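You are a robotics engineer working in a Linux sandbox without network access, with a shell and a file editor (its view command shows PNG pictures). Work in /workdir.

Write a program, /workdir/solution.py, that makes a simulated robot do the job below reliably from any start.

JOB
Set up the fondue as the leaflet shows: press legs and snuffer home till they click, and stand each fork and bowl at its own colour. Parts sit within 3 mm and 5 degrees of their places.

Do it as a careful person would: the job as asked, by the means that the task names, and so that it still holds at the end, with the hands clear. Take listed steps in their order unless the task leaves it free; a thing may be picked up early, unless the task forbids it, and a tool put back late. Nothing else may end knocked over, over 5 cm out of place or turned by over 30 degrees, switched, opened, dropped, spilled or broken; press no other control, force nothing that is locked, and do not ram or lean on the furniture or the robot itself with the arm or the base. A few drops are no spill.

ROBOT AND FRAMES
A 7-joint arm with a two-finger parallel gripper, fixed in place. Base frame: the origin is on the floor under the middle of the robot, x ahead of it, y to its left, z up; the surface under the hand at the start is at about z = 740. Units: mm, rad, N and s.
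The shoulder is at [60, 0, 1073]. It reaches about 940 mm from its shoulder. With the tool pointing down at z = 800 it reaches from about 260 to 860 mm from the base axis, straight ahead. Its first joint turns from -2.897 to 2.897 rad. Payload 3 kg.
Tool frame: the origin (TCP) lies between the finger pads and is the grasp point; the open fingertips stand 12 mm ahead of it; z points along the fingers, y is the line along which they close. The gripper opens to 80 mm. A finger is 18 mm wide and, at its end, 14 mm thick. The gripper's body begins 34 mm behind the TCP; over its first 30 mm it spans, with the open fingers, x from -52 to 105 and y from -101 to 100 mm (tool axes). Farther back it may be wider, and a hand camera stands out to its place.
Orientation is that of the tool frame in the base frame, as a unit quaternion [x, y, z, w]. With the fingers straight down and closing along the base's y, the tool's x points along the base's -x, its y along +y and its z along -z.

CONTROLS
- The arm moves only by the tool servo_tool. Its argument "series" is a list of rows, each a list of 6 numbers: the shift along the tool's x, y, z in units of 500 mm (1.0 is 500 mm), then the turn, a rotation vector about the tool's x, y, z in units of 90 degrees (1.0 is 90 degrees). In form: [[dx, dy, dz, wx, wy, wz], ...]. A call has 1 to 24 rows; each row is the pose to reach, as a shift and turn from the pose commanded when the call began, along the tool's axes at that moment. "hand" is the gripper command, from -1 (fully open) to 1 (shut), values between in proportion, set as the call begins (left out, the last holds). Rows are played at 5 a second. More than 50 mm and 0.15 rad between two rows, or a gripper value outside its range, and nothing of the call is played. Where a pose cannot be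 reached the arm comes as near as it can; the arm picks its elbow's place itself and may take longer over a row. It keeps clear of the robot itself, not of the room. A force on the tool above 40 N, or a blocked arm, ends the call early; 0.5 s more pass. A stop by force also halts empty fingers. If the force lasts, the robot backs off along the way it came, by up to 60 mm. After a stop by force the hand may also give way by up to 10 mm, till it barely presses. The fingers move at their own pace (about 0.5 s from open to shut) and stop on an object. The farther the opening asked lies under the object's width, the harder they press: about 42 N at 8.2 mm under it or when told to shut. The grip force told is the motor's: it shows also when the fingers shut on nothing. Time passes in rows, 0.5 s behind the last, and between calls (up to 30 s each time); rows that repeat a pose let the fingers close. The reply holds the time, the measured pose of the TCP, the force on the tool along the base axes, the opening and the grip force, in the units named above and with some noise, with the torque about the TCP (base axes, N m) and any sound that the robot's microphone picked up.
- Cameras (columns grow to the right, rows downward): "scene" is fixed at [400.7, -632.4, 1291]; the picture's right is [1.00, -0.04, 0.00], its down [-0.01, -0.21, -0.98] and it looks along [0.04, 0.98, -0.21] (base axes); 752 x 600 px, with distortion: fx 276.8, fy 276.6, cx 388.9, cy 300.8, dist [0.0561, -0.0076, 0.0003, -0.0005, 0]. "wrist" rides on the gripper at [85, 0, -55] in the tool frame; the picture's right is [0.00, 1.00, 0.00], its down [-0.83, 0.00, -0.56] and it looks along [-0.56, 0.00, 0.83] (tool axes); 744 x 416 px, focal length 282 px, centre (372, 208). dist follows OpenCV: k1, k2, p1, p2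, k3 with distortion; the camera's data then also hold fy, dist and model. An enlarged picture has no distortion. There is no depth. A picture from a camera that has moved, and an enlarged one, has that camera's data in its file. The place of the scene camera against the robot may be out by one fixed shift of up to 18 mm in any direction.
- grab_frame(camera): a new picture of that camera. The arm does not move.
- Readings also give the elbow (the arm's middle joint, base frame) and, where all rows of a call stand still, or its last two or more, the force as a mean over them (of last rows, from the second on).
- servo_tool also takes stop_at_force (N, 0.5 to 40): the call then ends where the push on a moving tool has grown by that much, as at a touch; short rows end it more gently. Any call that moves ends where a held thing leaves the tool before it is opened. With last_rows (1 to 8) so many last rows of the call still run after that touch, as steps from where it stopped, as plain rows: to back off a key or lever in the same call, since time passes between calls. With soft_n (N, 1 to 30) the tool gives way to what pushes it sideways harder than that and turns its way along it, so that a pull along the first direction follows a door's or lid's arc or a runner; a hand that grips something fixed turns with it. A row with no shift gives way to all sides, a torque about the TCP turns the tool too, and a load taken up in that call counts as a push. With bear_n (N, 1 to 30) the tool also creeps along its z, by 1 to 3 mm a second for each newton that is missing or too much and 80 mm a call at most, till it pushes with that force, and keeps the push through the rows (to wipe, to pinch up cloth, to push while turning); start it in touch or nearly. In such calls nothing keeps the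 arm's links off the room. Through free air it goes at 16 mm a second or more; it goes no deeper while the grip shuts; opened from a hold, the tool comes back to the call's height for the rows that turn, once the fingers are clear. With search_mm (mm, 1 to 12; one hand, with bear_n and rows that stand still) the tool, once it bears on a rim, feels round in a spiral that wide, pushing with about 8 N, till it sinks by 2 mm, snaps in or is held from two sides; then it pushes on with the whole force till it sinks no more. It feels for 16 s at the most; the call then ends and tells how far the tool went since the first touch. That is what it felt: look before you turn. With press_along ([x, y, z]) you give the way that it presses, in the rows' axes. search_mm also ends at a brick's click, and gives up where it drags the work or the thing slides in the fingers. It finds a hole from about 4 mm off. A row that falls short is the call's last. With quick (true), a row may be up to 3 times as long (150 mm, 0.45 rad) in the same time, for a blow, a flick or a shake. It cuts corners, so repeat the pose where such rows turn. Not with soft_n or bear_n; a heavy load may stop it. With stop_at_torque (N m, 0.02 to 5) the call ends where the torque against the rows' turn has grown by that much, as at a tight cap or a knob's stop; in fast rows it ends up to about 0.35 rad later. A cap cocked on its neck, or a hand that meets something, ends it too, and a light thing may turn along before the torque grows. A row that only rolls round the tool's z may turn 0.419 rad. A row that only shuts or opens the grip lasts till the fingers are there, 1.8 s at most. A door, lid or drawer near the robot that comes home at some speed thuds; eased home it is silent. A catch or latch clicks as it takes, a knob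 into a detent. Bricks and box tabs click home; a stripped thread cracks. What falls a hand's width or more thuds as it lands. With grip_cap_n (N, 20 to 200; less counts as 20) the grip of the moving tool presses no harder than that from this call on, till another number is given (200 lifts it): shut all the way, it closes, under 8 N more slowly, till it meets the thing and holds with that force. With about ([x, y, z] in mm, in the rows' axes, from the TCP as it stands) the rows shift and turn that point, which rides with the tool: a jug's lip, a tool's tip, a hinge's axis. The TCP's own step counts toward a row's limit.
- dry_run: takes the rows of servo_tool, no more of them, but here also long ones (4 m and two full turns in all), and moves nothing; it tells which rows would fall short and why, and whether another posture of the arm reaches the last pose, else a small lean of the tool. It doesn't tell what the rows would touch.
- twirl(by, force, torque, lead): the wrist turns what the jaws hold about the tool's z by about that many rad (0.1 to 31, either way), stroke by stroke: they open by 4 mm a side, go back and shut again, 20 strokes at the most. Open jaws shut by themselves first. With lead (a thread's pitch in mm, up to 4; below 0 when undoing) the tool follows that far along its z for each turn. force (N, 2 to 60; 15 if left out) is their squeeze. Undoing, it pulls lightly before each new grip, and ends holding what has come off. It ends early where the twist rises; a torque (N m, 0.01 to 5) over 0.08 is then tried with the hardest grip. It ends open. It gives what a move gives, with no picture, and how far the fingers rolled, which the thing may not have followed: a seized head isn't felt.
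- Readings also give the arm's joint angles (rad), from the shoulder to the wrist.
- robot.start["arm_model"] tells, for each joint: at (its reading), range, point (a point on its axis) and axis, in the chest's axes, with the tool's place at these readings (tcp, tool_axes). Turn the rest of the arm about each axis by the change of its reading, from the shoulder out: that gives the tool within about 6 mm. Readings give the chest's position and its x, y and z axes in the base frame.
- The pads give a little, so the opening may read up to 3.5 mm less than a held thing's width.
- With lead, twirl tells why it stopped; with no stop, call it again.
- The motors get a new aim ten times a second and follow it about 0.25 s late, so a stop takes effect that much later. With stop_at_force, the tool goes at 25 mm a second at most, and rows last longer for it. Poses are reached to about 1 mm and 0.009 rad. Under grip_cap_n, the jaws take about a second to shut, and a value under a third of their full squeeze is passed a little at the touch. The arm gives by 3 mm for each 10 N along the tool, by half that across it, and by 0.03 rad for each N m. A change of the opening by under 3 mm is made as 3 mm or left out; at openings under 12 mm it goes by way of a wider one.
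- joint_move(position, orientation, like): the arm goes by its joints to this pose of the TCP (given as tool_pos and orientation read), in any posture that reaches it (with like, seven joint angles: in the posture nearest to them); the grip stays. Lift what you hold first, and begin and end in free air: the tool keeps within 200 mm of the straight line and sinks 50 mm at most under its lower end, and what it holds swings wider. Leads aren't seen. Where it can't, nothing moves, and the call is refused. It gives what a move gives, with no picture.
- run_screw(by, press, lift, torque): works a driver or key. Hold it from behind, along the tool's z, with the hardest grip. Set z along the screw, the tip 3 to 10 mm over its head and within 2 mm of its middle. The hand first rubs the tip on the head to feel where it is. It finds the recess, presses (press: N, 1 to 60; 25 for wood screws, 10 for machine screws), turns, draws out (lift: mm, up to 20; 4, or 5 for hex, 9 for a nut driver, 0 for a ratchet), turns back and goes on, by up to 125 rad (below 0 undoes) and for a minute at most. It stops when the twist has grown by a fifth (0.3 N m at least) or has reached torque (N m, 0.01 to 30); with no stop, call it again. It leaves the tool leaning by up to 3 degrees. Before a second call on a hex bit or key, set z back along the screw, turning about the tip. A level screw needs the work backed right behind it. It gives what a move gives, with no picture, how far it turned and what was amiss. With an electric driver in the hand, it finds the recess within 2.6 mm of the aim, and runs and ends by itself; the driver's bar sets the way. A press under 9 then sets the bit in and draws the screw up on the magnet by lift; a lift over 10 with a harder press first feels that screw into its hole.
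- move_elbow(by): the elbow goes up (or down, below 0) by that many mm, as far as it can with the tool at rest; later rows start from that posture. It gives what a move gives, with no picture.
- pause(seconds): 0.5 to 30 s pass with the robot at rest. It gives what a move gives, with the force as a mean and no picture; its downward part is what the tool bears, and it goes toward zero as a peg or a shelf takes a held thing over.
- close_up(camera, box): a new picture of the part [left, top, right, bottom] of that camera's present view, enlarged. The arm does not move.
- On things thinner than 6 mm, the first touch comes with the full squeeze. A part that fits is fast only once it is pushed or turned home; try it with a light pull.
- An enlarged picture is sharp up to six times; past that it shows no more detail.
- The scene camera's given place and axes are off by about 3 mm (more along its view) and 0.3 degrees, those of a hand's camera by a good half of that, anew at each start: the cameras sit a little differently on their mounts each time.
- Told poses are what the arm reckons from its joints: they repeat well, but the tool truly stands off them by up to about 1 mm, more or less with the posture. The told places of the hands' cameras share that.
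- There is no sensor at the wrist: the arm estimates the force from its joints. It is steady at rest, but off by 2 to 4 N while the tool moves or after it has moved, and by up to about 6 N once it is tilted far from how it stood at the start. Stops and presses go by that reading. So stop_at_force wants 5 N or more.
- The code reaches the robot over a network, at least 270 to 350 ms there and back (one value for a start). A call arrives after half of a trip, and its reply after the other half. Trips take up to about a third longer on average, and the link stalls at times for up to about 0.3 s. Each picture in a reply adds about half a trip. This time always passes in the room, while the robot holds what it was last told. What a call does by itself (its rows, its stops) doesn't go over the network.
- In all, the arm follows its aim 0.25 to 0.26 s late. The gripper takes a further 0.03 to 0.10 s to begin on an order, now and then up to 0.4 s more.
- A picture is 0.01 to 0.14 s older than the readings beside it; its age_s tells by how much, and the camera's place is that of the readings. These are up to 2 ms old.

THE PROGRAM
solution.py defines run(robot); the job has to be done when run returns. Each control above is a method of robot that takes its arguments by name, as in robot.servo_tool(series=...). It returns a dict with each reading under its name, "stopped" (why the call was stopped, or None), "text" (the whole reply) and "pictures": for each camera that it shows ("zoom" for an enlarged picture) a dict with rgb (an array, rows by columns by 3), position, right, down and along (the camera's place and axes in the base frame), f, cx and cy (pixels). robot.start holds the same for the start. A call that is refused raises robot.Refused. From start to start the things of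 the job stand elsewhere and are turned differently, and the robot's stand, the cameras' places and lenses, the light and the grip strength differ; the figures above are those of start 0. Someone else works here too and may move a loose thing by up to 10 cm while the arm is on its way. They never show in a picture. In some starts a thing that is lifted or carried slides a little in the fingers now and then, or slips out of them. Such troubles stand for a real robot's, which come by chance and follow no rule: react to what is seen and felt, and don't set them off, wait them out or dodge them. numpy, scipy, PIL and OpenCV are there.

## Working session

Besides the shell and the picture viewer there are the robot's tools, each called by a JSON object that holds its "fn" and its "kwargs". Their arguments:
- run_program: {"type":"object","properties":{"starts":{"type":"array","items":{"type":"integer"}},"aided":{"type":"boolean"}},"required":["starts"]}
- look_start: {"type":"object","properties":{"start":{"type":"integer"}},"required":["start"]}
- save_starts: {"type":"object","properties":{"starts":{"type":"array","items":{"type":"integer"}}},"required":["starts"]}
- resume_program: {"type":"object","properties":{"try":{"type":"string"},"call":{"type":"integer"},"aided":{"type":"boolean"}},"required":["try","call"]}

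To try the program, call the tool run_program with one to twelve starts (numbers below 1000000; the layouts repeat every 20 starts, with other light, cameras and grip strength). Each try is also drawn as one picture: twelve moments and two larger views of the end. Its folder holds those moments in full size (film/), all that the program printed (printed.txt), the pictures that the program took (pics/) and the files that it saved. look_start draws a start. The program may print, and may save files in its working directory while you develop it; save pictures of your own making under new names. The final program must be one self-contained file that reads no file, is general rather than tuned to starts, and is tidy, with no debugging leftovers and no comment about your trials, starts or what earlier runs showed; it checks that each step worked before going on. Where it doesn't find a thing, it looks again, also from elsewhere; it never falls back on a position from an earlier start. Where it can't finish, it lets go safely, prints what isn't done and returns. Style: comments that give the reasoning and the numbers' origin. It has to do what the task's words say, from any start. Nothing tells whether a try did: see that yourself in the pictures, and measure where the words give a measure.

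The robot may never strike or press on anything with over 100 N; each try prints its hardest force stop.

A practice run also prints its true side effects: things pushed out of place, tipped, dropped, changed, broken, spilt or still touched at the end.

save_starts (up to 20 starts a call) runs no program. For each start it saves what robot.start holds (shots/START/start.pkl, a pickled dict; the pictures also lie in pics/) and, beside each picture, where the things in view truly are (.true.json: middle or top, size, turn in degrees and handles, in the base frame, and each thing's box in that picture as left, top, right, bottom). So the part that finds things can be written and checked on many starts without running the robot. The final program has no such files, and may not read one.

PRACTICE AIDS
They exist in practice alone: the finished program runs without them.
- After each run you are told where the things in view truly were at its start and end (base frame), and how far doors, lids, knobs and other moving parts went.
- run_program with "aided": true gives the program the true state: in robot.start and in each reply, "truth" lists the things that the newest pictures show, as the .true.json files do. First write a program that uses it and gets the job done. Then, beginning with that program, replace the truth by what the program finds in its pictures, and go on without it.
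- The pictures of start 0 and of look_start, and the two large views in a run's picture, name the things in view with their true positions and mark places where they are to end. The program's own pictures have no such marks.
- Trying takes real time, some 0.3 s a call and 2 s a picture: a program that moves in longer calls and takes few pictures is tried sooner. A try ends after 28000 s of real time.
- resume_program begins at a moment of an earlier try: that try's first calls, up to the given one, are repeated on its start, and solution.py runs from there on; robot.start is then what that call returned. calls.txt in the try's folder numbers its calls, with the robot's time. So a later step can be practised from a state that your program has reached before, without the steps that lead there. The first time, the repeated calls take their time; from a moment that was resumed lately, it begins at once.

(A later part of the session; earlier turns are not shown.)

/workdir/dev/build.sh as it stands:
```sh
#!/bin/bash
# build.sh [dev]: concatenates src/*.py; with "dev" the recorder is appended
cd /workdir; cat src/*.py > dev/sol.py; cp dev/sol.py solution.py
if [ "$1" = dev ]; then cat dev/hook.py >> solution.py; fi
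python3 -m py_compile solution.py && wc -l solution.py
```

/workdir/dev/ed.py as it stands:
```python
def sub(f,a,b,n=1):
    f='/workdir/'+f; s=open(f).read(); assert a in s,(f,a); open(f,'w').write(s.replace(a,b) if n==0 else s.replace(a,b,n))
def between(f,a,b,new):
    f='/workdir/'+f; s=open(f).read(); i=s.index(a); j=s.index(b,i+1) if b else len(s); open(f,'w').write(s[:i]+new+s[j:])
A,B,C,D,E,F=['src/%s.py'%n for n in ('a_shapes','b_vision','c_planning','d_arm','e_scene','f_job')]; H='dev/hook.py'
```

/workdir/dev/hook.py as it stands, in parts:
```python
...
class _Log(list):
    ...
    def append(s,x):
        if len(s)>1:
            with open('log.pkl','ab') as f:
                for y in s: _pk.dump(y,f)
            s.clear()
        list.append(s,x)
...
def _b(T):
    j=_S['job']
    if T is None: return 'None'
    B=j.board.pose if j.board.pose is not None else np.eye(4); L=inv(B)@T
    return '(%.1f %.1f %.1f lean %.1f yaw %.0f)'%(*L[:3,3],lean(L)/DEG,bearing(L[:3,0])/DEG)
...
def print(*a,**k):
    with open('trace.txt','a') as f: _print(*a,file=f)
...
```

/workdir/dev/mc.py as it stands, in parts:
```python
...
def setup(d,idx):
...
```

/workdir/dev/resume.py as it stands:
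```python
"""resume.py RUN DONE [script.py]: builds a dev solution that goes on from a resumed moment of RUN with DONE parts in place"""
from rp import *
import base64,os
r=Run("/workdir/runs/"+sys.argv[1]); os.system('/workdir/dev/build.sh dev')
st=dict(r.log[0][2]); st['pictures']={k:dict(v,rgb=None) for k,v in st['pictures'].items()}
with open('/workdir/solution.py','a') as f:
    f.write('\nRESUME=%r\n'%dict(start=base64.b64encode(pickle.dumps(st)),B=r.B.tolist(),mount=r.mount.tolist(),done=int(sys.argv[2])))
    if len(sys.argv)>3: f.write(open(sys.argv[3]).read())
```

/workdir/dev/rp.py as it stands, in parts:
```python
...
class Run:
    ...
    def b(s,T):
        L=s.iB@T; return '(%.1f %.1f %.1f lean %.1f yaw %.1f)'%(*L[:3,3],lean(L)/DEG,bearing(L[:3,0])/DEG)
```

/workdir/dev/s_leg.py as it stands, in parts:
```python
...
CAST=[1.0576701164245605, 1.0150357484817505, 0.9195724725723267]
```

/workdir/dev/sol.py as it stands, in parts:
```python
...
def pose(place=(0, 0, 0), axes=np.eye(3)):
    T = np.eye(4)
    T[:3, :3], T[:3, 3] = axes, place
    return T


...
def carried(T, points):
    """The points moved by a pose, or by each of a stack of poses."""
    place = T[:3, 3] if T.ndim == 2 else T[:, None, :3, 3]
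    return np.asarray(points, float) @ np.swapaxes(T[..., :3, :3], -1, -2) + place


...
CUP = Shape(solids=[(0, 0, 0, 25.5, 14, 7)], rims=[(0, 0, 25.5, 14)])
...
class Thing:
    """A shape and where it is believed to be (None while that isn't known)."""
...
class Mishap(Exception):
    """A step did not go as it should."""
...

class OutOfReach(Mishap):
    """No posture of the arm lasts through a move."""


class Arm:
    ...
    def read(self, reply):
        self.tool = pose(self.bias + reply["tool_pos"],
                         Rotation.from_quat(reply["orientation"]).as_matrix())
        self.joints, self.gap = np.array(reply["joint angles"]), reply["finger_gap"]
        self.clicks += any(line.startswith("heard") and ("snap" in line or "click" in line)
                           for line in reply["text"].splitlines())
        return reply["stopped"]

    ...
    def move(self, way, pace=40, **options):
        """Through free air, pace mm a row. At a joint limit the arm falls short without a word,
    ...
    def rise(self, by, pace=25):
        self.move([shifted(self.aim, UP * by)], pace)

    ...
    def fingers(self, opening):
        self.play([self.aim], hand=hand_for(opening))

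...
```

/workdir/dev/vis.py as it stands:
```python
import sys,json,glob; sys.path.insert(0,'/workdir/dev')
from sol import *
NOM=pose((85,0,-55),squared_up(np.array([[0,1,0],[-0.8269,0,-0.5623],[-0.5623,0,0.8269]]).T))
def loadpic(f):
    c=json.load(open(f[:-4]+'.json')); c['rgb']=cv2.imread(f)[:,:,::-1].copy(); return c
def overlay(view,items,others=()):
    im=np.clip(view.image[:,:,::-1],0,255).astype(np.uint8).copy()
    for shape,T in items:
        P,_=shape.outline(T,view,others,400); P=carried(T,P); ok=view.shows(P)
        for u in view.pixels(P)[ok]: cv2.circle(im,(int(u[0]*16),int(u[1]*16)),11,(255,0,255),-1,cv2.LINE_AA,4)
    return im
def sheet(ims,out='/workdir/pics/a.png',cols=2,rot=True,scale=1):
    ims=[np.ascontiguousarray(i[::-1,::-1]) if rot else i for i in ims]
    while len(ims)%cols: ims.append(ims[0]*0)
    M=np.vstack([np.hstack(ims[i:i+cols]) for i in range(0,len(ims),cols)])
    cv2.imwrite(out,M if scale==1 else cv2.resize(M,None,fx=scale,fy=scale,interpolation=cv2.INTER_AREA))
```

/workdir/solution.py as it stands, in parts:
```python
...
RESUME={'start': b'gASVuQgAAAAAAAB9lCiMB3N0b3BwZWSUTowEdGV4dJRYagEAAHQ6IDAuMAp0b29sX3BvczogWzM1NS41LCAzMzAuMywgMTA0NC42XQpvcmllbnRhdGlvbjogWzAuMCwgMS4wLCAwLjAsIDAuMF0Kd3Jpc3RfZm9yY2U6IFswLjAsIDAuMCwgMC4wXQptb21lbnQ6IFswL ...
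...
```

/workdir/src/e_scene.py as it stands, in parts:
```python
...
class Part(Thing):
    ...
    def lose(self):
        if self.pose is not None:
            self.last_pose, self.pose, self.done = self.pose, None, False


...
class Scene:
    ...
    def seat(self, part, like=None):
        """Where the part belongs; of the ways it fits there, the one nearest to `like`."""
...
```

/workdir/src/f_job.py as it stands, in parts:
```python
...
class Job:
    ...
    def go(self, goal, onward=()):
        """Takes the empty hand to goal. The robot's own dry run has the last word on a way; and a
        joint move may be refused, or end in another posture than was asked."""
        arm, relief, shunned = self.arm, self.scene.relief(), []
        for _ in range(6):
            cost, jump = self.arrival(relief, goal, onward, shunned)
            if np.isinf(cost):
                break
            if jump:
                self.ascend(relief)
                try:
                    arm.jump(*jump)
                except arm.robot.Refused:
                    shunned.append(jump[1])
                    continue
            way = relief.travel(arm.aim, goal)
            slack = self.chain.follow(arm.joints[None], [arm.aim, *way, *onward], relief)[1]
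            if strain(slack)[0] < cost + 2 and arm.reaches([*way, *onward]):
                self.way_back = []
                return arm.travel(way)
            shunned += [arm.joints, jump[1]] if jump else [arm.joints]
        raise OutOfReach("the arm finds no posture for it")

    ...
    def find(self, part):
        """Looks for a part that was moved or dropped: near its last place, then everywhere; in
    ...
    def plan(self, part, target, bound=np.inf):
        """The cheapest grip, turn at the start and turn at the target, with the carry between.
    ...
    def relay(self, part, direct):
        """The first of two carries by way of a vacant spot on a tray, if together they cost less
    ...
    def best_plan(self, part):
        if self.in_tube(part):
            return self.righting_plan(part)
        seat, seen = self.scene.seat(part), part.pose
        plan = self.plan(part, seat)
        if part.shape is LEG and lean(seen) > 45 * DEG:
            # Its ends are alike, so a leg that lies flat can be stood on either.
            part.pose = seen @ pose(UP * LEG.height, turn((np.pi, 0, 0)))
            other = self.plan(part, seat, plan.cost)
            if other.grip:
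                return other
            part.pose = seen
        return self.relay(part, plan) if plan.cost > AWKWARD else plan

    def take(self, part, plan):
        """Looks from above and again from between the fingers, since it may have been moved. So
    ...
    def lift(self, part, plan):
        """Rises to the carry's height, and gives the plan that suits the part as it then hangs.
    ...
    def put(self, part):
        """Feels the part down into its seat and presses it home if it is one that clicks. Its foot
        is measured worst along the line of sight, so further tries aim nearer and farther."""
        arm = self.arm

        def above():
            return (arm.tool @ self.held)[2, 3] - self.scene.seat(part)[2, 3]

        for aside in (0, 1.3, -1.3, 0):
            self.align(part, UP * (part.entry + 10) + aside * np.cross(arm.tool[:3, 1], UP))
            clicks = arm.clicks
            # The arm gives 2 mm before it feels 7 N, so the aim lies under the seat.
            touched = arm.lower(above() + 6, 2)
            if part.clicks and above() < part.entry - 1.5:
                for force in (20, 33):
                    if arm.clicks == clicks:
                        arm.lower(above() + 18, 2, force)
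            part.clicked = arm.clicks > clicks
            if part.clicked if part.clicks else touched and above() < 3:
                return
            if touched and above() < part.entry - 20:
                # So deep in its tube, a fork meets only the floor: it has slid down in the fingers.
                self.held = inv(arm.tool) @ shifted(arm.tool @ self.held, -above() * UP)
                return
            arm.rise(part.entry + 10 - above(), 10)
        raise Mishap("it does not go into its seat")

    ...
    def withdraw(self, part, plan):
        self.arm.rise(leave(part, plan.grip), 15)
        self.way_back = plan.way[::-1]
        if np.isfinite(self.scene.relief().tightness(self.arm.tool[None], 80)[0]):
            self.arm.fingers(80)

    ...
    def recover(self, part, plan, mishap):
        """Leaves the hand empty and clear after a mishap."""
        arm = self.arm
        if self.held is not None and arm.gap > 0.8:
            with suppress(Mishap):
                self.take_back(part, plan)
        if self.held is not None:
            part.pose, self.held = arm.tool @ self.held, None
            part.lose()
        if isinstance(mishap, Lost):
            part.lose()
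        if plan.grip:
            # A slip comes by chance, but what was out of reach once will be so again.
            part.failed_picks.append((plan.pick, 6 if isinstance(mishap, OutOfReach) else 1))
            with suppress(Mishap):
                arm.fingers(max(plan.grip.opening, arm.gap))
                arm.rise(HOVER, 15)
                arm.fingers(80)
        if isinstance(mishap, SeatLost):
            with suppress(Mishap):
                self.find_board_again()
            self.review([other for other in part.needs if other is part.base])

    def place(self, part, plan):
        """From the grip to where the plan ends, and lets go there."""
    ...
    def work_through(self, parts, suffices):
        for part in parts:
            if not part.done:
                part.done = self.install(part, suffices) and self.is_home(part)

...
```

```bash
cd /workdir; grep -v "   see \|cand \|jump err\|held leg\|aligned" runs/035_start81/trace.txt | sed 's/the force on the tool changed by as much as was asked/touch/' | cut -c1-170 | sed -n '52,200p' | awk 'NR<=110'
```

```text
[214 725s] PLAN leg 1 (371.5 -180.7 7.6 lean 81.6 yaw -69) 1.4s cost 7.29 grip 3.06 pick (424.0 -160.6 24.3 lean 163.7 yaw 27) end (-49.0 37.1 144.6 lean 110.0 yaw 52) n 
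[214 726s] PLAN leg 1 (448.2 -148.5 19.9 lean 98.4 yaw -69) NONE 0.6s
[220 738s]     servo_tool STOP stopped in row 9: touch; th [] z 766.8 gap 20.8
[226 750s]   took gap 12.0 held [-0.9  0.   2.9]
[234 789s]     servo_tool STOP stopped in row 12: touch; t [] z 818.2 gap 12.0
[235 793s]     servo_tool STOP stopped in row 6: touch; th [] z 818.1 gap 12.0
[240 811s]     servo_tool STOP stopped in row 13: touch; t [] z 813.2 gap 12.0
[241 815s]     servo_tool STOP stopped in row 6: touch; th [] z 813.0 gap 12.0
[248 835s]     servo_tool STOP stopped in row 11: touch; t [] z 813.9 gap 12.0
[249 840s]     servo_tool STOP stopped in row 9: touch; th [] z 808.2 gap 12.0
[250 845s]     servo_tool STOP stopped in row 8: touch; th [] z 803.8 gap 12.0
[255 858s]     servo_tool STOP stopped in row 11: touch; t [] z 809.5 gap 12.0
[256 863s]     servo_tool STOP stopped in row 8: touch; th [] z 803.5 gap 12.0
[257 868s]     servo_tool STOP stopped in row 8: touch; th [] z 802.5 gap 12.0
[258 871s] MISHAP in put it does not go into its seat
leg 1: it does not go into its seat
[264 907s]     servo_tool STOP stopped in row 19: touch; t [] z 763.7 gap 12.0
[268 915s] PLAN leg 1 (376.3 -178.3 7.6 lean 80.9 yaw -70) 1.0s cost 6.57 grip 3.51 pick (427.1 -154.7 24.9 lean 165.9 yaw 20) end (-49.0 37.1 144.2 lean 101.0 yaw 52) n 
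[268 916s] PLAN leg 1 (452.8 -146.2 20.9 lean 99.1 yaw -70) NONE 0.8s
[274 931s]     servo_tool STOP stopped in row 9: touch; th [] z 763.6 gap 20.8
[278 938s]   took gap 12.0 held [ 0.1  0.  -1.4]
[285 969s]     servo_tool STOP stopped in row 12: touch; t [] z 820.0 gap 12.0
[286 973s]     servo_tool STOP stopped in row 6: touch; th [] z 820.1 gap 12.0
[291 992s]     servo_tool STOP stopped in row 13: touch; t [] z 813.6 gap 12.0
[292 996s]     servo_tool STOP stopped in row 6: touch; th [] z 813.4 gap 12.0
[298 1015s]     servo_tool STOP stopped in row 10: touch; t [] z 813.8 gap 12.0
[299 1019s]     servo_tool STOP stopped in row 8: touch; th [] z 807.6 gap 12.0
[300 1024s]     servo_tool STOP stopped in row 8: touch; th [] z 803.3 gap 12.0
[309 1044s]     servo_tool STOP stopped in row 12: touch; t [] z 803.3 gap 12.0
[310 1048s]     servo_tool STOP stopped in row 6: touch; th [] z 802.9 gap 12.0
[311 1052s]     servo_tool STOP stopped in row 7: touch; th [] z 802.4 gap 12.0
[312 1055s] MISHAP in put it does not go into its seat
leg 1: it does not go into its seat
[319 1089s]     servo_tool STOP stopped in row 18: touch; t [] z 761.5 gap 12.0
[323 1099s] PLAN leg 1 (380.5 -176.8 8.4 lean 80.9 yaw -70) 1.3s cost 7.55 grip 3.51 pick (431.3 -153.1 25.6 lean 163.1 yaw 19) end (-49.0 37.1 144.3 lean 101.0 yaw 52) n
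[323 1100s] PLAN leg 1 (457.1 -145.1 21.6 lean 99.1 yaw -70) NONE 1.1s
[329 1114s]     servo_tool STOP stopped in row 9: touch; th [] z 767.2 gap 20.8
[333 1122s]   took gap 11.7 held [ 0.  -0.   0.6]
[340 1150s]     servo_tool STOP stopped in row 12: touch; t [] z 819.4 gap 11.7
[341 1154s]     servo_tool STOP stopped in row 6: touch; th [] z 819.2 gap 11.7
[353 1184s]     servo_tool STOP stopped in row 12: touch; t [] z 810.6 gap 11.7
[354 1188s]     servo_tool STOP stopped in row 6: touch; th [] z 810.2 gap 11.7
[355 1194s]     servo_tool STOP stopped in row 8: touch; th [] z 806.4 gap 11.7
[361 1208s]     servo_tool STOP stopped in row 9: touch; th [] z 812.2 gap 11.7
[362 1213s]     servo_tool STOP stopped in row 8: touch; th [] z 806.2 gap 11.7
[363 1217s]     servo_tool STOP stopped in row 6: touch; th [] z 805.7 gap 11.7
[367 1229s]     servo_tool STOP stopped in row 12: touch; t [] z 806.7 gap 11.7
[368 1232s]     servo_tool STOP stopped in row 5: touch; th [] z 806.6 gap 11.7
[369 1236s]     servo_tool STOP stopped in row 7: touch; th [] z 805.9 gap 11.7
[370 1238s] MISHAP in put it does not go into its seat
leg 1: it does not go into its seat
[377 1270s]     servo_tool STOP stopped in row 18: touch; t [] z 765.3 gap 11.7
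INSTALLED leg 1 False
[381 1279s] PLAN leg 2 (417.8 34.2 4.3 lean 0.4 yaw -4) 1.4s cost 1.47 grip 0.00 pick (417.7 34.6 68.3 lean 179.6 yaw 19) end (43.9 43.8 154.5 lean 180.0 yaw 22) n 2
[392 1298s]   took gap 12.7 held [ 0.1  0.  -0.3]
[411 1342s] MISHAP in ascend the arm fell 6 mm short
[521 1702s] PLAN leg 2 (-267.0 22.1 18.5 lean 96.5 yaw -94) NONE 0.2s
[521 1702s] PLAN leg 2 (-350.3 28.3 8.9 lean 83.5 yaw -94) NONE 0.2s
leg 2: no grip takes it to its seat
INSTALLED leg 2 False
[521 1704s] PLAN leg 3 (375.7 95.4 4.2 lean 0.3 yaw 0) 1.5s cost 1.68 grip 0.00 pick (375.7 95.7 68.2 lean 179.7 yaw -150) end (-43.8 -43.9 154.5 lean 180.0 yaw -150) n 2
[530 1722s]   took gap 12.7 held [ 0.4  0.  -0.9]
[637 2049s] PLAN leg 3 (380.6 -116.2 8.9 lean 81.0 yaw 119) 2.0s cost 4.97 grip 3.06 pick (429.9 -89.6 26.3 lean 167.2 yaw 25) end (-51.7 -47.1 130.0 lean 110.0 yaw 22) n
[637 2049s] PLAN leg 3 (454.3 -78.0 22.0 lean 99.0 yaw 119) NONE 0.6s
[650 2079s]   took gap 12.0 held [-1.3  0.  -3.3]
[659 2117s]     servo_tool STOP stopped in row 12: touch; t [] z 816.1 gap 12.0
[660 2122s]     servo_tool STOP stopped in row 6: touch; th ['heard: snap'] z 814.9 gap 11.7
[660 2122s]   put off [ 0.2  0.1 -2.9]
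[664 2127s]   at seat True off [ 0.2 -0.  -3.1] lean 0.6
[668 2135s]   at seat True off [-0.2 -0.1 -0.4] lean 0.2
[668 2135s]   SITS leg 3 True off [-0.2 -0.1 -0.4]
INSTALLED leg 3 True
[668 2137s] PLAN leg 4 (419.5 93.6 4.7 lean 0.2 yaw -0) 1.5s cost 1.22 grip 0.00 pick (419.5 93.9 68.7 lean 179.8 yaw -60) end (43.9 -43.8 130.0 lean 180.0 yaw -60) n 17
[679 2156s]   took gap 13.0 held [-0.7  0.  -0.7]
leg 4: it is nowhere to be seen
INSTALLED leg 4 False
[867 2756s] END cpu 428 mem 329
```

```bash
cd /workdir; dev/x <<'E'
from rp import *
r=Run('/workdir/runs/035_start81')
for n in list(range(70,79))+list(range(129,133))+list(range(137,140)):
    k,kw,d=r.log[n]; print(n,k,kw.get('stop_at_force'),d.get('tool_pos'),d.get('wrist_force'),d.get('grasp_force'))
fs=[r.dir+'/ov%03d.jpg'%n for n in (69,75,128,134)]
ims=[cv2.imread(f) for f in fs]
cv2.imwrite('/tmp/a.png',np.vstack([np.hstack(ims[i:i+2]) for i in (0,2)]))
E
```

```text
70 servo_tool None [349.0, 491.0, 839.8] [-1.2, 0.5, -5.0] 38.7
71 servo_tool 7 [348.9, 491.3, 818.8] [-2.0, 1.7, 0.8] 39.5
72 servo_tool 20 [349.4, 491.4, 818.1] [-1.2, 1.1, -3.7] 39.2
73 servo_tool 33 [349.5, 491.7, 814.1] [-0.2, -6.6, 22.6] 39.0
74 servo_tool None [348.4, 490.8, 829.4] [-0.9, -0.5, -5.6] 38.4
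75 close_up None None None None
76 servo_tool None [347.9, 490.7, 835.6] [-3.8, -1.2, -7.1] 39.3
77 servo_tool 7 [347.7, 491.4, 814.8] [-2.1, 0.0, -5.0] 39.3
78 servo_tool 20 [348.0, 491.6, 814.4] [-1.4, 1.4, -2.9] 38.9
129 servo_tool None [353.6, 490.4, 839.2] [-3.5, -0.9, -3.2] 39.0
130 servo_tool 7 [353.2, 491.3, 819.3] [-0.5, -0.3, -3.3] 39.1
131 servo_tool 20 [353.0, 491.5, 819.2] [-2.6, 0.5, -5.4] 39.0
132 servo_tool 33 [353.5, 491.6, 819.0] [-2.6, -0.2, -2.7] 39.0
137 servo_tool 7 [352.3, 490.4, 818.8] [-1.8, 1.0, -2.6] 38.7
138 servo_tool 20 [352.3, 490.7, 818.8] [0.0, 0.0, -1.2] 38.6
139 servo_tool 33 [352.2, 490.5, 818.1] [1.4, 1.1, -5.5] 39.7
```

View /tmp/a.png

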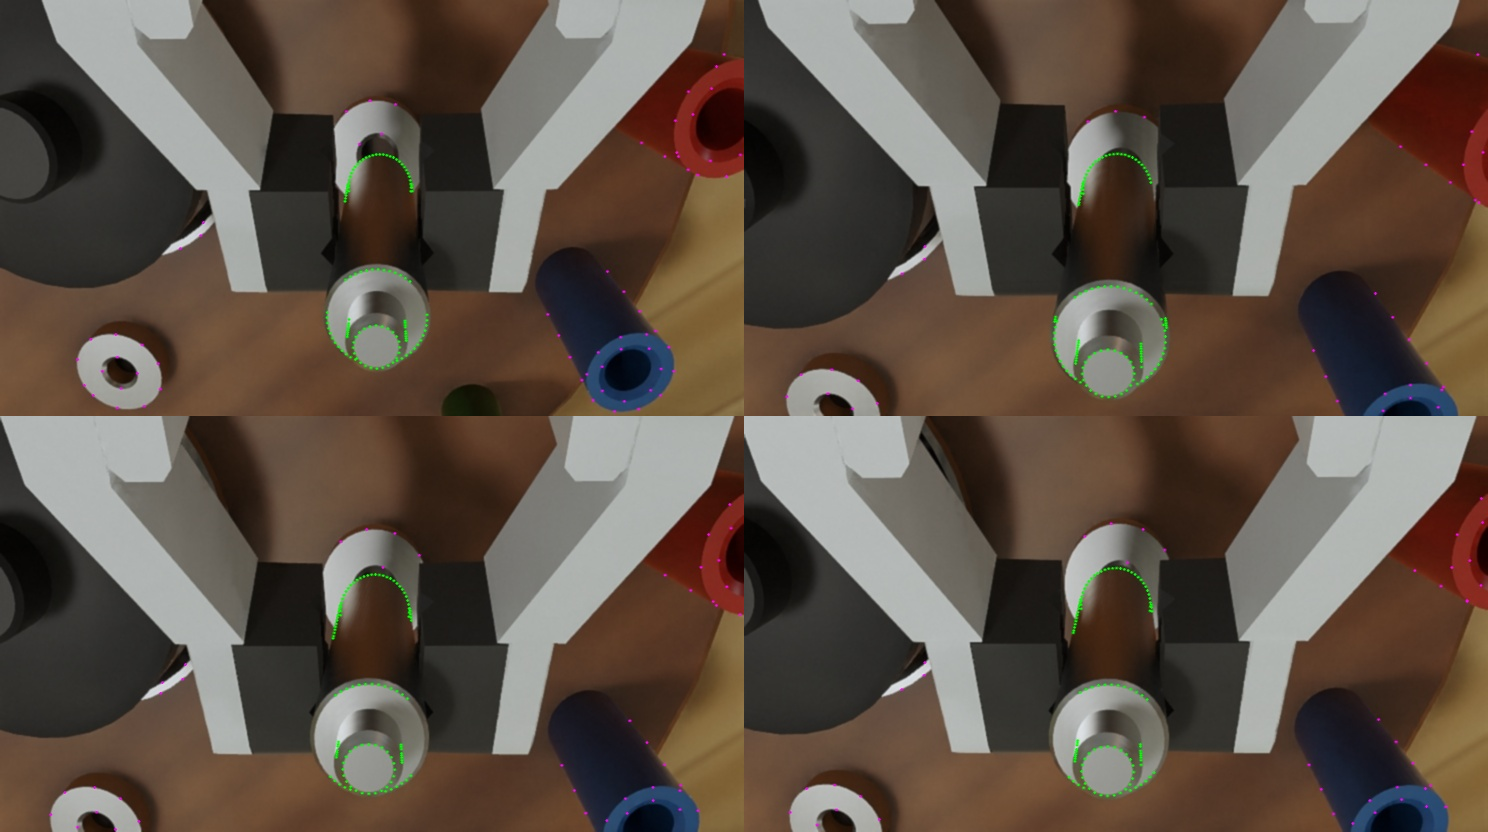

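```bash
cd /workdir; grep -n "STOP" runs/035_start81/trace.txt | grep -v "as much as was asked" | cut -c1-200; grep -n "MISHAP" runs/035_start81/trace.txt | cut -c1-150; dev/x <<'E'
from rp import *
r=Run('/workdir/runs/035_start81')
import re
for n,(k,kw,d) in enumerate(r.log):
    if d.get('stopped'):
        m=re.findall(r'(\d+\.?\d*) N',d['text'])
        if 'as much as was asked' not in d['stopped'] or kw.get('stop_at_force',0)>30 and n in (132,139,148): print(n,k,kw.get('stop_at_force'),d['stopped'][:200],d['wrist_force'])
print(r.log[411][1].keys(), r.log[411][2]['text'][:600])
for n in range(405,413):
    d=r.log[n][2]
    if 'tool_pos' in d: print(n,r.log[n][0],carried(r.iB,d['tool_pos']).round(),np.round(d['joint angles'],2),d['wrist_force'])
E
```

```text
131:[202 680s]     servo_tool STOP stopped in row 8: the force on the tool passed its limit at 49 N (the readi [] z 801.9 gap 12.0
68:[97 313s] MISHAP in put it does not go into its seat
106:[156 520s] MISHAP in put it does not go into its seat
132:[202 680s] MISHAP in put stopped in row 8: the force on the tool passed its limit at 49 N (the readings are from after the stop)
164:[258 871s] MISHAP in put it does not go into its seat
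196:[312 1055s] MISHAP in put it does not go into its seat
231:[370 1238s] MISHAP in put it does not go into its seat
245:[411 1342s] MISHAP in ascend the arm fell 6 mm short
132 servo_tool 33 stopped in row 8: the force on the tool changed by as much as was asked; the commanded pose now lies on the row's line, as far along as the tool got [-2.6, -0.2, -2.7]
139 servo_tool 33 stopped in row 8: the force on the tool changed by as much as was asked; the commanded pose now lies on the row's line, as far along as the tool got [1.4, 1.1, -5.5]
148 servo_tool 33 stopped in row 8: the force on the tool changed by as much as was asked; the commanded pose now lies on the row's line, as far along as the tool got [-1.3, 4.0, -3.1]
202 servo_tool 33 stopped in row 8: the force on the tool passed its limit at 49 N (the readings are from after the stop); the commanded pose is now the measured one [-1.6, -0.3, -4.8]
dict_keys(['series']) t: 884.3
tool_pos: [555.6, 77.7, 1119.7]
orientation: [0.978, 0.127, 0.164, -0.021]
wrist_force: [-1.7, -1.5, -2.9]
moment: [0.36, -0.16, 0.11]
finger_gap: 70.5
grasp_force: 0.0
joint angles: [-0.546, -0.417, 0.648, 2.386, 0.419, 0.801, -3.55]
elbow: [28.0, 78.0, 1389.0]
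joints allow a turn about the tool's z of: [6.109, -0.175]
chest position: [-0.0, -0.2, 1073.0]
chest axes: [[1.0, 0.0, 0.0], [0.0, 1.0, 0.0001], [0.0, -0.0001, 1.0]]
stops so far: 1, the hardest at 49 N
407 servo_tool [ 385. -116.  152.] [-0.49  0.14  0.58  2.61 -0.24  0.09 -3.09] [0.2, -0.6, -3.4]
411 servo_tool [ 387. -113.  380.] [-0.55 -0.42  0.65  2.39  0.42  0.8  -3.55] [-1.7, -1.5, -2.9]
```

```bash
cd /workdir; dev/x <<'E'
from ed import *
sub(D,'''class OutOfReach(Mishap):
    """No posture of the arm lasts through a move."""
''','''class Futile(Mishap):
    """A mishap that is likely to come again with the same grip."""
''')
sub(F,'OutOfReach','Futile',0)
sub(F,'''            # A slip comes by chance, but what was out of reach once will be so again.
''','')
sub(F,'raise Mishap("it does not go into its seat")','raise Futile("it does not go into its seat")')
sub(F,"# Its ends are alike, so a leg that lies flat can be stood on either.","# Its ends look alike, so either may be the foot of a leg that lies flat.")
E
cd dev; cat > s_bowl.py <<'E'

RESUME['survey']=0
def SCRIPT(j):
    j.arm.cast=np.array(CAST)
    for p,T in zip(j.scene.parts,FIRST): p.first_pose=np.array(T); p.clicked=True
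    for p in j.scene.parts[2:6]: j.scene.fittings.append(Thing('cup',CUP,p.first_pose))
    j.scene.parts[16].pose=j.scene.parts[16].first_pose
    p=j.scene.parts[15]; p.pose=j.board.pose@pose((-115,-115,50)); p.lose(); p.untouched=False
    j.arm.fingers(68); j.arm.rise(70,15); j.arm.fingers(80)
    j.work_through(j.scene.parts[15:],j.is_home); print('DONE',[p.done for p in j.scene.parts[14:]])
E
./x <<'E'
from mc import *
r,j,p=setup('/workdir/runs/033_start77',15)
open('s_bowl.py','a').write('CAST=%r\nFIRST=%r\n'%(r.cast.tolist(),[q.first_pose.tolist() for q in r.P]))
print([r.b(q.first_pose) for q in r.P[14:]])
E
python3 resume.py 033_start77 15 s_bowl.py; grep -n "red bowl" ../runs/033_start77/trace.txt | head -3 | cut -c1-160
```

```text
['(-210.9 77.2 4.0 lean 0.0 yaw -7.0)', '(-208.5 -22.0 3.6 lean 0.0 yaw 1.0)', '(-207.9 -121.8 4.0 lean 0.0 yaw -1.0)']
2170 solution.py
6:[13 49s] BOARD [433.8 358.1 739.6] -45.29 mount [-0.31 -0.19 -0.48] [-0.0016 -0.0018 -0.0005] ['white fork', 'purple fork', 'yellow fork', 'green fork', 'blue
7:[16 59s]    cand red bowl v16 0.7s (-209.2 -121.2 4.1 lean 0.1 yaw -1) 0.85 | (-209.2 -121.2 4.1 lean 0.1 yaw -2) 0.85 | (-213.3 -148.3 3.8 lean 0.1 yaw 3) 0.
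1315:[1514 5049s] PLAN red bowl (-207.9 -121.8 4.0 lean 0.1 yaw -1) 2.2s cost 4.53 grip 0.50 pick (-205.1 -124.7 33.0 lean 149.9 yaw -46) end (-69.2 -85.1 81.0 
```

{"fn": "resume_program", "kwargs": {"try": "033_start77", "call": 1474}}

```text
start 77: the program ran to its end; ended at 2301 s after 57 calls; force stops 0; side effects: none; picture: runs/036_start77/film.png
truly, at the start (base frame, mm): fondue board middle [434.0, 359.0, 777.0], turned -45.0 degrees; fondue burner middle [615.0, -14.0, 761.0], turned -45.0 degrees; pot ring middle [540.0, 111.0, 756.0], turned -45.0 degrees; fondue pot middle [663.0, 225.0, 781.0], turned -45.0 degrees; fondue fork middle [118.0, 646.0, 764.0], turned -45.0 degrees; fondue fork middle [140.0, 624.0, 764.0], turned -45.0 degrees; fondue fork middle [162.0, 602.0, 764.0], turned -45.0 degrees; fondue fork middle [184.0, 580.0, 764.0], turned -45.0 degrees; fondue fork middle [206.0, 558.0, 764.0], turned -45.0 degrees; fondue fork middle [228.0, 536.0, 764.0], turned -45.0 degrees; sauce bowl middle [200.0, 422.0, 762.0], turned -45.0 degrees; sauce bowl middle [271.0, 493.0, 762.0], turned -45.0 degrees; sauce bowl middle [342.0, 563.0, 762.0], turned -45.0 degrees; burner snuffer middle [679.0, 49.0, 757.0], turned -45.0 degrees; stove leg middle [723.0, 125.0, 786.0], turned -45.0 degrees; stove leg middle [755.0, 94.0, 786.0], turned -45.0 degrees
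truly, at the end (base frame, mm): fondue board middle [433.0, 359.0, 777.0], turned -46.0 degrees; fondue burner middle [434.0, 359.0, 777.0], turned -47.0 degrees; pot ring middle [434.0, 359.0, 842.0], turned -46.0 degrees; fondue pot middle [434.0, 358.0, 878.0], turned -45.0 degrees; fondue fork middle [415.0, 476.0, 865.0], turned -6.0 degrees; fondue fork middle [458.0, 474.0, 865.0], turned 30.0 degrees; fondue fork middle [501.0, 456.0, 865.0], turned 48.0 degrees; fondue fork middle [533.0, 425.0, 865.0], turned 41.0 degrees; fondue fork middle [549.0, 382.0, 865.0], turned 121.0 degrees; fondue fork middle [549.0, 338.0, 865.0], turned -103.0 degrees; sauce bowl middle [328.0, 352.0, 778.0], turned -43.0 degrees; sauce bowl middle [358.0, 285.0, 778.0], turned -131.0 degrees; sauce bowl middle [424.0, 254.0, 778.0], turned 46.0 degrees; burner snuffer middle [434.0, 359.0, 800.0], turned -48.0 degrees; stove leg middle [495.0, 359.0, 803.0], turned -56.0 degrees; stove leg middle [371.0, 360.0, 803.0], turned -48.0 degrees
```

```bash
cd /workdir; grep -v "   see \|jump err\|aligned" runs/036_start77/trace.txt | sed 's/the force on the tool changed by as much as was asked/touch/' | cut -c1-200 | head -60
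```

```text
[0 3134s] BOARD [433.8 358.1 739.6] -45.29 mount [-0.31 -0.19 -0.48] [-0.0016 -0.0018 -0.0005]
[6 3142s]    cand yellow bowl v6 0.2s (-123.9 -116.4 4.9 lean 0.1 yaw -3) 0.66
[9 3149s] PLAN yellow bowl (-116.3 -109.8 10.6 lean 25.1 yaw -8) 1.0s cost 7.01 grip 0.50 pick (-121.2 -118.5 38.1 lean 160.1 yaw 8) end (-1.5 -109.7 146.6 lean 150.0 yaw -113) n 2
[22 3181s]   took gap 55.6 held [-0.5 -0.  -1.7]
[24 3189s]    held yellow bowl v24 shift [ 0.  0. -0.] turn [ 0. -0. -0.] score 0.79 (-118.2 -111.2 120.4 lean 23.6 yaw 1) WHOLE
[27 3206s]    held yellow bowl v27 shift [ 0.3 -0.5 -0.7] turn [ 0.4 -0.4 -0.2] score 0.61 (0.6 -106.7 39.7 lean 0.8 yaw -120) 
[32 3221s]     servo_tool STOP stopped in row 10: touch; t [] z 788.9 gap 55.6
[32 3221s]   put off [ 0.4 -0.   2.3]
[36 3228s]   at seat True off [ 0.4  0.2 -0.1] lean 0.1
[36 3228s]   SITS yellow bowl True off [ 0.4  0.2 -0.1]
[36 3235s] PLAN red bowl (-207.3 -121.8 4.2 lean 0.0 yaw -1) 7.0s cost 5.35 grip 1.50 pick (-211.2 -122.8 33.2 lean 134.0 yaw 14) end (-72.0 -82.2 81.0 lean 134.0 yaw 15) n 2
[46 3262s]   took gap 54.9 held [-0.1  0.   0.2]
[48 3267s]    held red bowl v48 shift [ 0. -0.  0.] turn [ 0. -0. -0.] score 0.88 (-208.0 -121.5 51.4 lean 0.1 yaw -2) WHOLE
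[51 3276s]    held red bowl v51 shift [-0.3 -0.1 -0.4] turn [ 0.1  0.1 -0.3] score 0.93 (-67.7 -80.7 37.5 lean 0.4 yaw 0) 
[53 3285s]     servo_tool STOP stopped in row 11: touch; t [] z 788.5 gap 54.9
[53 3285s]   put off [-0.1  0.9 -0.3]
[57 3292s]   at seat True off [-0.1  0.7  0.1] lean 0.5
[57 3292s]   SITS red bowl True off [-0.1  0.7  0.1]
DONE [True, np.True_, np.True_]
[57 3292s] END cpu 17 mem 249
```

```bash
cd /workdir/dev; python3 - <<'E'
s=open('s_bowl.py').read()
s=s.replace("    j.work_through(j.scene.parts[15:]","""    j.find(p); pl=j.plan(p,j.board.pose@pose((-150,-112,0)))._replace(relay=True)
    j.take(p,pl); pl=j.lift(p,pl); j.place(p,pl); j.withdraw(p,pl); print('MOVED',_b(p.pose))
    global AWKWARD,RELAY
    AWKWARD,RELAY=10,-8
    pl=j.relay(p,j.plan(p,j.scene.seat(p))); print('RELAY',pl.relay,pl.cost,pl.grip.cost,_b(pl.pick),_b(pl.place)); RELAY=2
    j.take(p,pl); pl=j.lift(p,pl); j.place(p,pl); j.withdraw(p,pl); print('RELAYED',_b(p.pose))
    j.work_through(j.scene.parts[15:]""")
open('s_bowl2.py','w').write(s)
E
python3 resume.py 033_start77 15 s_bowl2.py
```

```text
2170 solution.py
```

{"fn": "resume_program", "kwargs": {"try": "033_start77", "call": 1474}}

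```text
start 77: the program ran to its end; ended at 2398 s after 93 calls; force stops 0; side effects: none; picture: runs/037_start77/film.png
truly, at the start (base frame, mm): fondue board middle [434.0, 359.0, 777.0], turned -45.0 degrees; fondue burner middle [615.0, -14.0, 761.0], turned -45.0 degrees; pot ring middle [540.0, 111.0, 756.0], turned -45.0 degrees; fondue pot middle [663.0, 225.0, 781.0], turned -45.0 degrees; fondue fork middle [118.0, 646.0, 764.0], turned -45.0 degrees; fondue fork middle [140.0, 624.0, 764.0], turned -45.0 degrees; fondue fork middle [162.0, 602.0, 764.0], turned -45.0 degrees; fondue fork middle [184.0, 580.0, 764.0], turned -45.0 degrees; fondue fork middle [206.0, 558.0, 764.0], turned -45.0 degrees; fondue fork middle [228.0, 536.0, 764.0], turned -45.0 degrees; sauce bowl middle [200.0, 422.0, 762.0], turned -45.0 degrees; sauce bowl middle [271.0, 493.0, 762.0], turned -45.0 degrees; sauce bowl middle [342.0, 563.0, 762.0], turned -45.0 degrees; burner snuffer middle [679.0, 49.0, 757.0], turned -45.0 degrees; stove leg middle [723.0, 125.0, 786.0], turned -45.0 degrees; stove leg middle [755.0, 94.0, 786.0], turned -45.0 degrees
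truly, at the end (base frame, mm): fondue board middle [433.0, 359.0, 777.0], turned -46.0 degrees; fondue burner middle [434.0, 359.0, 777.0], turned -47.0 degrees; pot ring middle [434.0, 359.0, 842.0], turned -46.0 degrees; fondue pot middle [434.0, 358.0, 878.0], turned -45.0 degrees; fondue fork middle [415.0, 476.0, 865.0], turned -6.0 degrees; fondue fork middle [458.0, 474.0, 865.0], turned 30.0 degrees; fondue fork middle [500.0, 456.0, 865.0], turned 48.0 degrees; fondue fork middle [533.0, 425.0, 865.0], turned 41.0 degrees; fondue fork middle [549.0, 382.0, 865.0], turned 121.0 degrees; fondue fork middle [549.0, 338.0, 865.0], turned -103.0 degrees; sauce bowl middle [328.0, 351.0, 778.0], turned -44.0 degrees; sauce bowl middle [358.0, 285.0, 778.0], turned 43.0 degrees; sauce bowl middle [424.0, 254.0, 778.0], turned 46.0 degrees; burner snuffer middle [434.0, 359.0, 800.0], turned -48.0 degrees; stove leg middle [495.0, 359.0, 803.0], turned -56.0 degrees; stove leg middle [371.0, 360.0, 803.0], turned -48.0 degrees
```

```bash
cd /workdir; grep -v "jump err\|aligned" runs/037_start77/trace.txt | sed 's/the force on the tool changed by as much as was asked/touch/' | cut -c1-190 | head -60
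```

```text
[0 3s] BOARD [433.8 358.1 739.6] -45.29 mount [-0.31 -0.19 -0.48] [-0.0016 -0.0018 -0.0005]
[6 11s]    cand yellow bowl v6 0.2s (-123.7 -118.0 3.4 lean 0.2 yaw 1) 0.66
[9 17s]    see yellow bowl v9 (-116.3 -109.8 10.7 lean 25.0 yaw -2) score 0.84 moved [11.1  0.6  7.3]
[9 17s]    see yellow bowl v9 (-124.6 -116.3 3.4 lean 0.2 yaw 1) score 0.32 moved [ 0.6  1.9 -0. ]
[9 24s] PLAN yellow bowl (-116.3 -109.8 10.7 lean 25.0 yaw -2) 6.3s cost 3.55 grip 1.50 pick (-125.0 -118.4 36.9 lean 155.0 yaw 13) end (-150.0 -112.0 78.7 lean 180.0 yaw 8) n 2
[14 37s]    see yellow bowl v14 (-116.3 -109.9 10.0 lean 25.0 yaw -1) score 0.91 moved [-0.1 -0.1 -0.7]
[17 43s]    see yellow bowl v17 (-116.0 -109.6 10.9 lean 25.2 yaw 4) score 0.83 moved [0.4 0.  1. ]
[19 48s]   took gap 55.6 held [ 0.2  0.  -0.6]
[21 52s]    held yellow bowl v21 shift [ 0.  0. -0.] turn [-0.  0. -0.] score 0.75 (-116.0 -109.7 52.2 lean 25.1 yaw 4) WHOLE
[24 63s]     servo_tool STOP stopped in row 3: touch; th [] z 782.4 gap 55.6
MOVED (-150.3 -112.3 14.2 lean 0.2 yaw -7)
[27 71s] PLAN yellow bowl (-150.3 -112.3 14.2 lean 0.2 yaw -7) 2.8s cost 9.64 grip 1.50 pick (-152.8 -115.4 43.2 lean 134.0 yaw 53) end (-2.0 -109.5 81.0 lean 134.0 yaw 60) n 2
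[27 74s] PLAN yellow bowl (393.0 -133.9 3.6 lean 0.0 yaw 2) 3.4s cost 4.44 grip 0.50 pick (394.2 -137.7 32.6 lean 150.0 yaw -73) end (-1.5 -109.7 123.5 lean 150.0 yaw -113) n 2
[27 77s] PLAN yellow bowl (392.0 -44.0 3.6 lean 0.0 yaw 2) 2.8s cost 4.38 grip 0.50 pick (390.6 -47.7 32.6 lean 150.0 yaw -111) end (-1.5 -109.7 95.5 lean 150.0 yaw -112) n 17
[27 81s] PLAN yellow bowl (256.9 68.9 4.3 lean 0.0 yaw 0) 3.4s cost 4.68 grip 0.50 pick (258.4 65.2 33.3 lean 150.0 yaw -68) end (-1.5 -109.7 145.5 lean 150.0 yaw -113) n 17
[27 83s] PLAN yellow bowl (-210.9 77.2 4.0 lean 0.0 yaw -7) 2.1s cost 5.34 grip 1.50 pick (-212.9 73.7 33.0 lean 134.0 yaw 61) end (-2.0 -109.5 81.0 lean 134.0 yaw 60) n 17
[27 88s] PLAN yellow bowl (-208.5 -22.0 3.6 lean 0.0 yaw 1) 5.5s cost 5.50 grip 1.50 pick (-212.5 -21.5 32.6 lean 134.0 yaw -7) end (-2.0 -109.5 81.0 lean 134.0 yaw 60) n 17
[27 97s] PLAN yellow bowl (-150.3 -112.3 14.2 lean 0.2 yaw -7) 9.2s cost 4.58 grip 1.50 pick (-150.4 -112.2 43.2 lean 179.8 yaw 0) end (392.0 -44.0 214.6 lean 180.0 yaw 2) n 2
[27 106s] PLAN yellow bowl (-150.3 -112.3 14.2 lean 0.2 yaw -7) NONE 8.5s
[27 110s] PLAN yellow bowl (-150.3 -112.3 14.2 lean 0.2 yaw -7) NONE 4.4s
[27 120s] PLAN yellow bowl (-150.3 -112.3 14.2 lean 0.2 yaw -7) 9.7s cost 3.16 grip 2.25 pick (-150.4 -112.2 43.2 lean 164.9 yaw 15) end (-210.9 77.2 79.5 lean 165.0 yaw 16) n 17
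[27 121s] PLAN yellow bowl (-150.3 -112.3 14.2 lean 0.2 yaw -7) 1.0s cost 1.64 grip 0.50 pick (-154.3 -111.7 43.2 lean 149.9 yaw 173) end (-212.4 -21.0 79.5 lean 150.0 yaw 166) n 2
RELAY True -0.8620779026724219 0.5 (-154.3 -111.7 43.2 lean 149.9 yaw 173) (-212.4 -21.0 32.6 lean 150.0 yaw 166)
[32 156s]    see yellow bowl v32 (-142.0 -113.9 0.9 lean 4.1 yaw -6) score 0.36 moved [  4.7  -7.  -13.3]
[33 158s]    see yellow bowl v33 (-158.7 -114.0 15.1 lean 22.0 yaw -13) score 0.49 moved [-7.1  4.7  0.9]
[37 166s]    see yellow bowl v37 (-153.4 -113.2 11.7 lean 21.5 yaw -15) score 0.43 moved [ 4.3 -3.2 -3.4]
[39 170s]   took gap 54.6 held [ 0.8 -0.   3.4]
[41 175s]    held yellow bowl v41 shift [ 0. -0.  0.] turn [0. 0. 0.] score 0.77 (-153.8 -114.0 47.5 lean 21.6 yaw -15) WHOLE
[44 187s]     servo_tool STOP stopped in row 7: touch; th [] z 777.3 gap 54.6
RELAYED (-207.0 -22.0 5.1 lean 0.4 yaw -14)
[47 197s] PLAN yellow bowl (-207.0 -22.0 5.1 lean 0.4 yaw -14) 5.0s cost 5.79 grip 1.50 pick (-211.2 -21.6 34.1 lean 133.6 yaw -7) end (-2.0 -109.5 81.0 lean 134.0 yaw 60) n 17
[52 212s]    see yellow bowl v52 (-201.0 -22.2 3.9 lean 1.7 yaw -14) score 0.96 moved [ 4.1 -4.4 -1.3]
[56 220s]    see yellow bowl v56 (-201.0 -22.3 3.8 lean 1.3 yaw -13) score 0.91 moved [-0.1 -0.  -0. ]
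[58 224s]   took gap 55.3 held [ 0.3  0.  -0.6]
[60 230s]    held yellow bowl v60 shift [ 0. -0.  0.] turn [-0. -0.  0.] score 0.91 (-200.6 -22.4 52.3 lean 1.2 yaw -13) WHOLE
[63 244s]    held yellow bowl v63 shift [-0.3 -0.1 -0.3] turn [-0.8  0.9 -1. ] score 0.92 (-0.0 -105.8 38.6 lean 1.3 yaw 53) 
[63 244s]    see board v63 (-0.4 -0.1 -0.1 lean 0.0 yaw -0) score 0.79 moved [-0.3  0.2 -0.1]
[70 261s]     servo_tool STOP stopped in row 10: touch; t [] z 788.1 gap 55.3
[70 261s]   put off [-0.5 -0.5 -0. ]
[74 269s]    see board v74 (-0.1 -0.2 0.0 lean 0.0 yaw 0) score 0.84 moved [-0.2 -0.1  0. ]
[74 269s]    see yellow bowl v74 (0.5 -106.2 20.0 lean 0.5 yaw 53) score 0.96 moved [ 0.2 -0.5  0. ]
[74 269s]   at seat True off [ 0.1 -0.5  0. ] lean 0.5
[74 269s]   SITS yellow bowl True off [ 0.1 -0.5  0. ]
[74 276s] PLAN red bowl (-207.0 -122.2 4.1 lean 0.0 yaw -1) 6.5s cost 4.61 grip 1.50 pick (-210.2 -124.6 33.1 lean 134.0 yaw 37) end (-71.3 -83.6 81.0 lean 134.0 yaw 38) n 2
[78 287s]    see red bowl v78 (-207.9 -122.0 3.7 lean 0.0 yaw -2) score 0.94 moved [-0.5  0.8 -0.4]
[81 294s]    see red bowl v81 (-208.0 -121.8 3.9 lean 0.1 yaw -1) score 0.91 moved [0.1 0.2 0.2]
[82 297s]   took gap 54.9 held [-0.1 -0.   0.2]
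[84 304s]    held red bowl v84 shift [0. 0. 0.] turn [ 0.  0. -0.] score 0.92 (-207.3 -122.4 51.4 lean 0.1 yaw -1) WHOLE
[87 314s]    held red bowl v87 shift [-0.3 -0.2 -0.1] turn [ 0.1  0.2 -0.5] score 0.92 (-68.4 -81.2 37.4 lean 0.6 yaw -0) 
[87 314s]    see board v87 (0.1 0.1 0.5 lean 0.0 yaw 0) score 0.63 moved [ 0.1 -0.1  0.5]
[89 323s]     servo_tool STOP stopped in row 11: touch; t [] z 789.2 gap 54.9
[89 323s]   put off [ 0.4 -0.  -0.4]
[93 330s]    see board v93 (0.0 0.0 0.0 lean 0.0 yaw -0) score 0.71 moved [ 0. -0.  0.]
[93 330s]    see red bowl v93 (-67.9 -81.2 19.6 lean 0.3 yaw -0) score 0.97 moved [ 0.2 -0.2 -0.4]
[93 330s]   at seat True off [ 0.1 -0.1 -0.4] lean 0.3
[93 330s]   SITS red bowl True off [ 0.1 -0.1 -0.4]
DONE [True, np.True_, np.True_]
[93 330s] END cpu 85 mem 308
```

```bash
cd /workdir; dev/build.sh; awk 'length>100{print FILENAME": "FNR}' solution.py; python3 -m pyflakes solution.py 2>&1 | head; grep -n "open(\|pickle\|truth\|imwrite\|RESUME" solution.py; grep -n -i "#.*\(trial\|earlier run\|start [0-9]\|debug\)" solution.py; diff -r /tmp/src_v033 src | grep '^[<>]' | cut -c1-130; cp -r src /tmp/src_v038
```

```text
2057 solution.py
python3.13: No module named pyflakes
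> class Futile(Mishap):
>     """A mishap that is likely to come again with the same grip."""
> 
> 
<         self.stands_free = shape.solids[0, 4] > 20  # it has a wide foot
>         self.foot = shape.solids[0, 4]
>         self.stands_free = self.foot > 20
<         self.last_pose, self.clicked, self.done = None, False, False
<         self.disproved, self.failed_picks = [], []
>         self.first_pose, self.last_pose, self.clicked, self.done = None, None, False, False
>         self.disproved, self.failed_picks = [], []  # the latter with the cost of trying them again
<     leg_grips = (flank_grips(64, 13, 28, (0, 12, -12, 24, -24, 36, -36))
<                  + flank_grips(58, 13, 28, (-45, 45, -60), (8.5,), cost=2))
>     # The steep tilts are for a leg that has fallen and lies flat.
>     leg_grips = flank_grips(64, 13, 28, (0, 12, -12, 24, -24, 36, -36))
>     for height in (58, 68, 42):
>         leg_grips += flank_grips(height, 13, 21, (-70, -79, -60), (8.5,), cost=2)
<     bowl_grips = flank_grips(29, 56, 68, (30, 24), (4,)) + flank_grips(29, 56, 68, (-46,), (4,), 1)
>     # Beside the stove there is room only for the steep tilts; the others serve on the trays.
>     bowl_grips = (flank_grips(29, 56, 68, (30, 24), (4,)) + flank_grips(29, 56, 68, (-46,), (4,), 1)
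>                   + flank_grips(29, 56, 68, (0, 15, -15, -30), cost=1.5))
<         self.floor_spots = []  # where wide parts stood on a tray's bare floor
<         """Poses on the trays at which the part can stand now."""
<         return [T for T in self.floor_spots if part.stands_free and not any(
<             norm(other.hull[:, :2] - T[:2, 3], axis=1).min() < 45 for other in self.things())]
>         """Where the part can stand now, because one that is at least as wide has left room."""
>         relief = self.relief(part)
>         spots = [other.first_pose for other in self.parts if other.first_pose is not None
>                  and other.rest == part.rest and other.foot >= part.foot]
>         return [T for T in spots
>                 if part.stands_free and relief.depth(carried(T, part.shape.hull), 8).max() < 0]
<         """Whether the part can't be at T: something else is there, or a look has disproved it."""
>         """Whether the part can't be at T: something else is there, or a look has disproved it.
>         What looks like a leg inside the ring is one of the rails that the ring is laid out on."""
>                 or part.shape is LEG and any(norm(axis[4] - other.middle) < 55
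>                                              for other in self.things() if other.shape is RING)
<         if part.entry > 20:  # a fork cannot stand on its tines
>         if part in self.forks:
<         else:
>         elif part.stands_free or not anyhow:
>         else:
>             found = []  # a leg that has left its cup can stand only in a socket
< JUMP = 1.0  # the cost of changing the arm's posture
> JUMP, RELAY = 1.0, 2.0  # the costs of changing the arm's posture, and of a second carry
<         raise Mishap("the arm finds no posture for it")
>         raise Futile("the arm finds no posture for it")
<         self.scene.floor_spots = [part.pose for part in stove if part.pose is not None
<                                   and part.shape in (BURNER, SNUFFER, POT)]
>         for part in self.scene.parts:
>             part.first_pose = part.pose
<             part.untouched = level[1] > value - 0.05
>             # A leg stands only in a cup, and plumb; askew, it could be fitted to an empty one.
>             part.untouched = level[1] > value - 0.05 or part.shape is LEG
<     def plan(self, part, target):
<         """The cheapest grip, turn at the start and turn at the target, with the carry between."""
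<         relief, best = self.scene.relief(part), Plan(np.inf)
>     def plan(self, part, target, bound=np.inf):
>         """The cheapest grip, turn at the start and turn at the target, with the carry between.
>         If none costs less than bound, the plan has no grip."""
>         relief, best = self.scene.relief(part), Plan(bound)
<                       + sum(apart(T, old)[1] < 0.4 for old in part.failed_picks) for T in picks]
>                       + sum(price for old, price in part.failed_picks
>                             if np.less(apart(T, old), (30, 0.4)).all()) for T in picks]
<     def relay(self, part, bound):
<         """A plan for setting the part down where another has left room, if that carry and the one
<         from there to the seat both cost less than bound."""
>     def relay(self, part, direct):
>         """The first of two carries by way of a vacant spot on a tray, if together they cost less
>         than the direct one. Otherwise the direct one."""
<             spots.append((self.plan(part, self.scene.seat(part)).cost, spot))
<         part.pose = now
<         for cost, spot in sorted(spots, key=lambda option: option[0]):
<             if cost < bound:
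<                 plan = self.plan(part, spot)
<                 if plan.cost < bound:
<                     return plan._replace(relay=True)
<         return None
>             plan = self.plan(part, self.scene.seat(part), AWKWARD)
>             spots += [(RELAY + plan.cost, spot)] if plan.grip else []
>         part.pose, best = now, direct
>         for onward, spot in sorted(spots, key=lambda option: option[0]):
>             plan = self.plan(part, spot, best.cost - onward)
>             if plan.grip:
>                 best = plan._replace(cost=plan.cost + onward, relay=True)
>         return best
>     def best_plan(self, part):
>         if self.in_tube(part):
>             return self.righting_plan(part)
>         seat, seen = self.scene.seat(part), part.pose
>         plan = self.plan(part, seat)
>         if part.shape is LEG and lean(seen) > 45 * DEG:
>             # Its ends look alike, so either may be the foot of a leg that lies flat.
>             part.pose = seen @ pose(UP * LEG.height, turn((np.pi, 0, 0)))
>             other = self.plan(part, seat, plan.cost)
>             if other.grip:
>                 return other
>             part.pose = seen
>         return self.relay(part, plan) if plan.cost > AWKWARD else plan
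> 
<         raise Mishap("it does not go into its seat")
>         raise Futile("it does not go into its seat")
<             part.failed_picks.append(plan.pick)
>             part.failed_picks.append((plan.pick, 6 if isinstance(mishap, Futile) else 1))
<                 plan = (self.righting_plan(part) if self.in_tube(part)
<                         else self.plan(part, self.scene.seat(part)))
<                 if plan.cost > AWKWARD:
<                     plan = self.relay(part, plan.cost - 3) or plan
>                 plan = self.best_plan(part)
```

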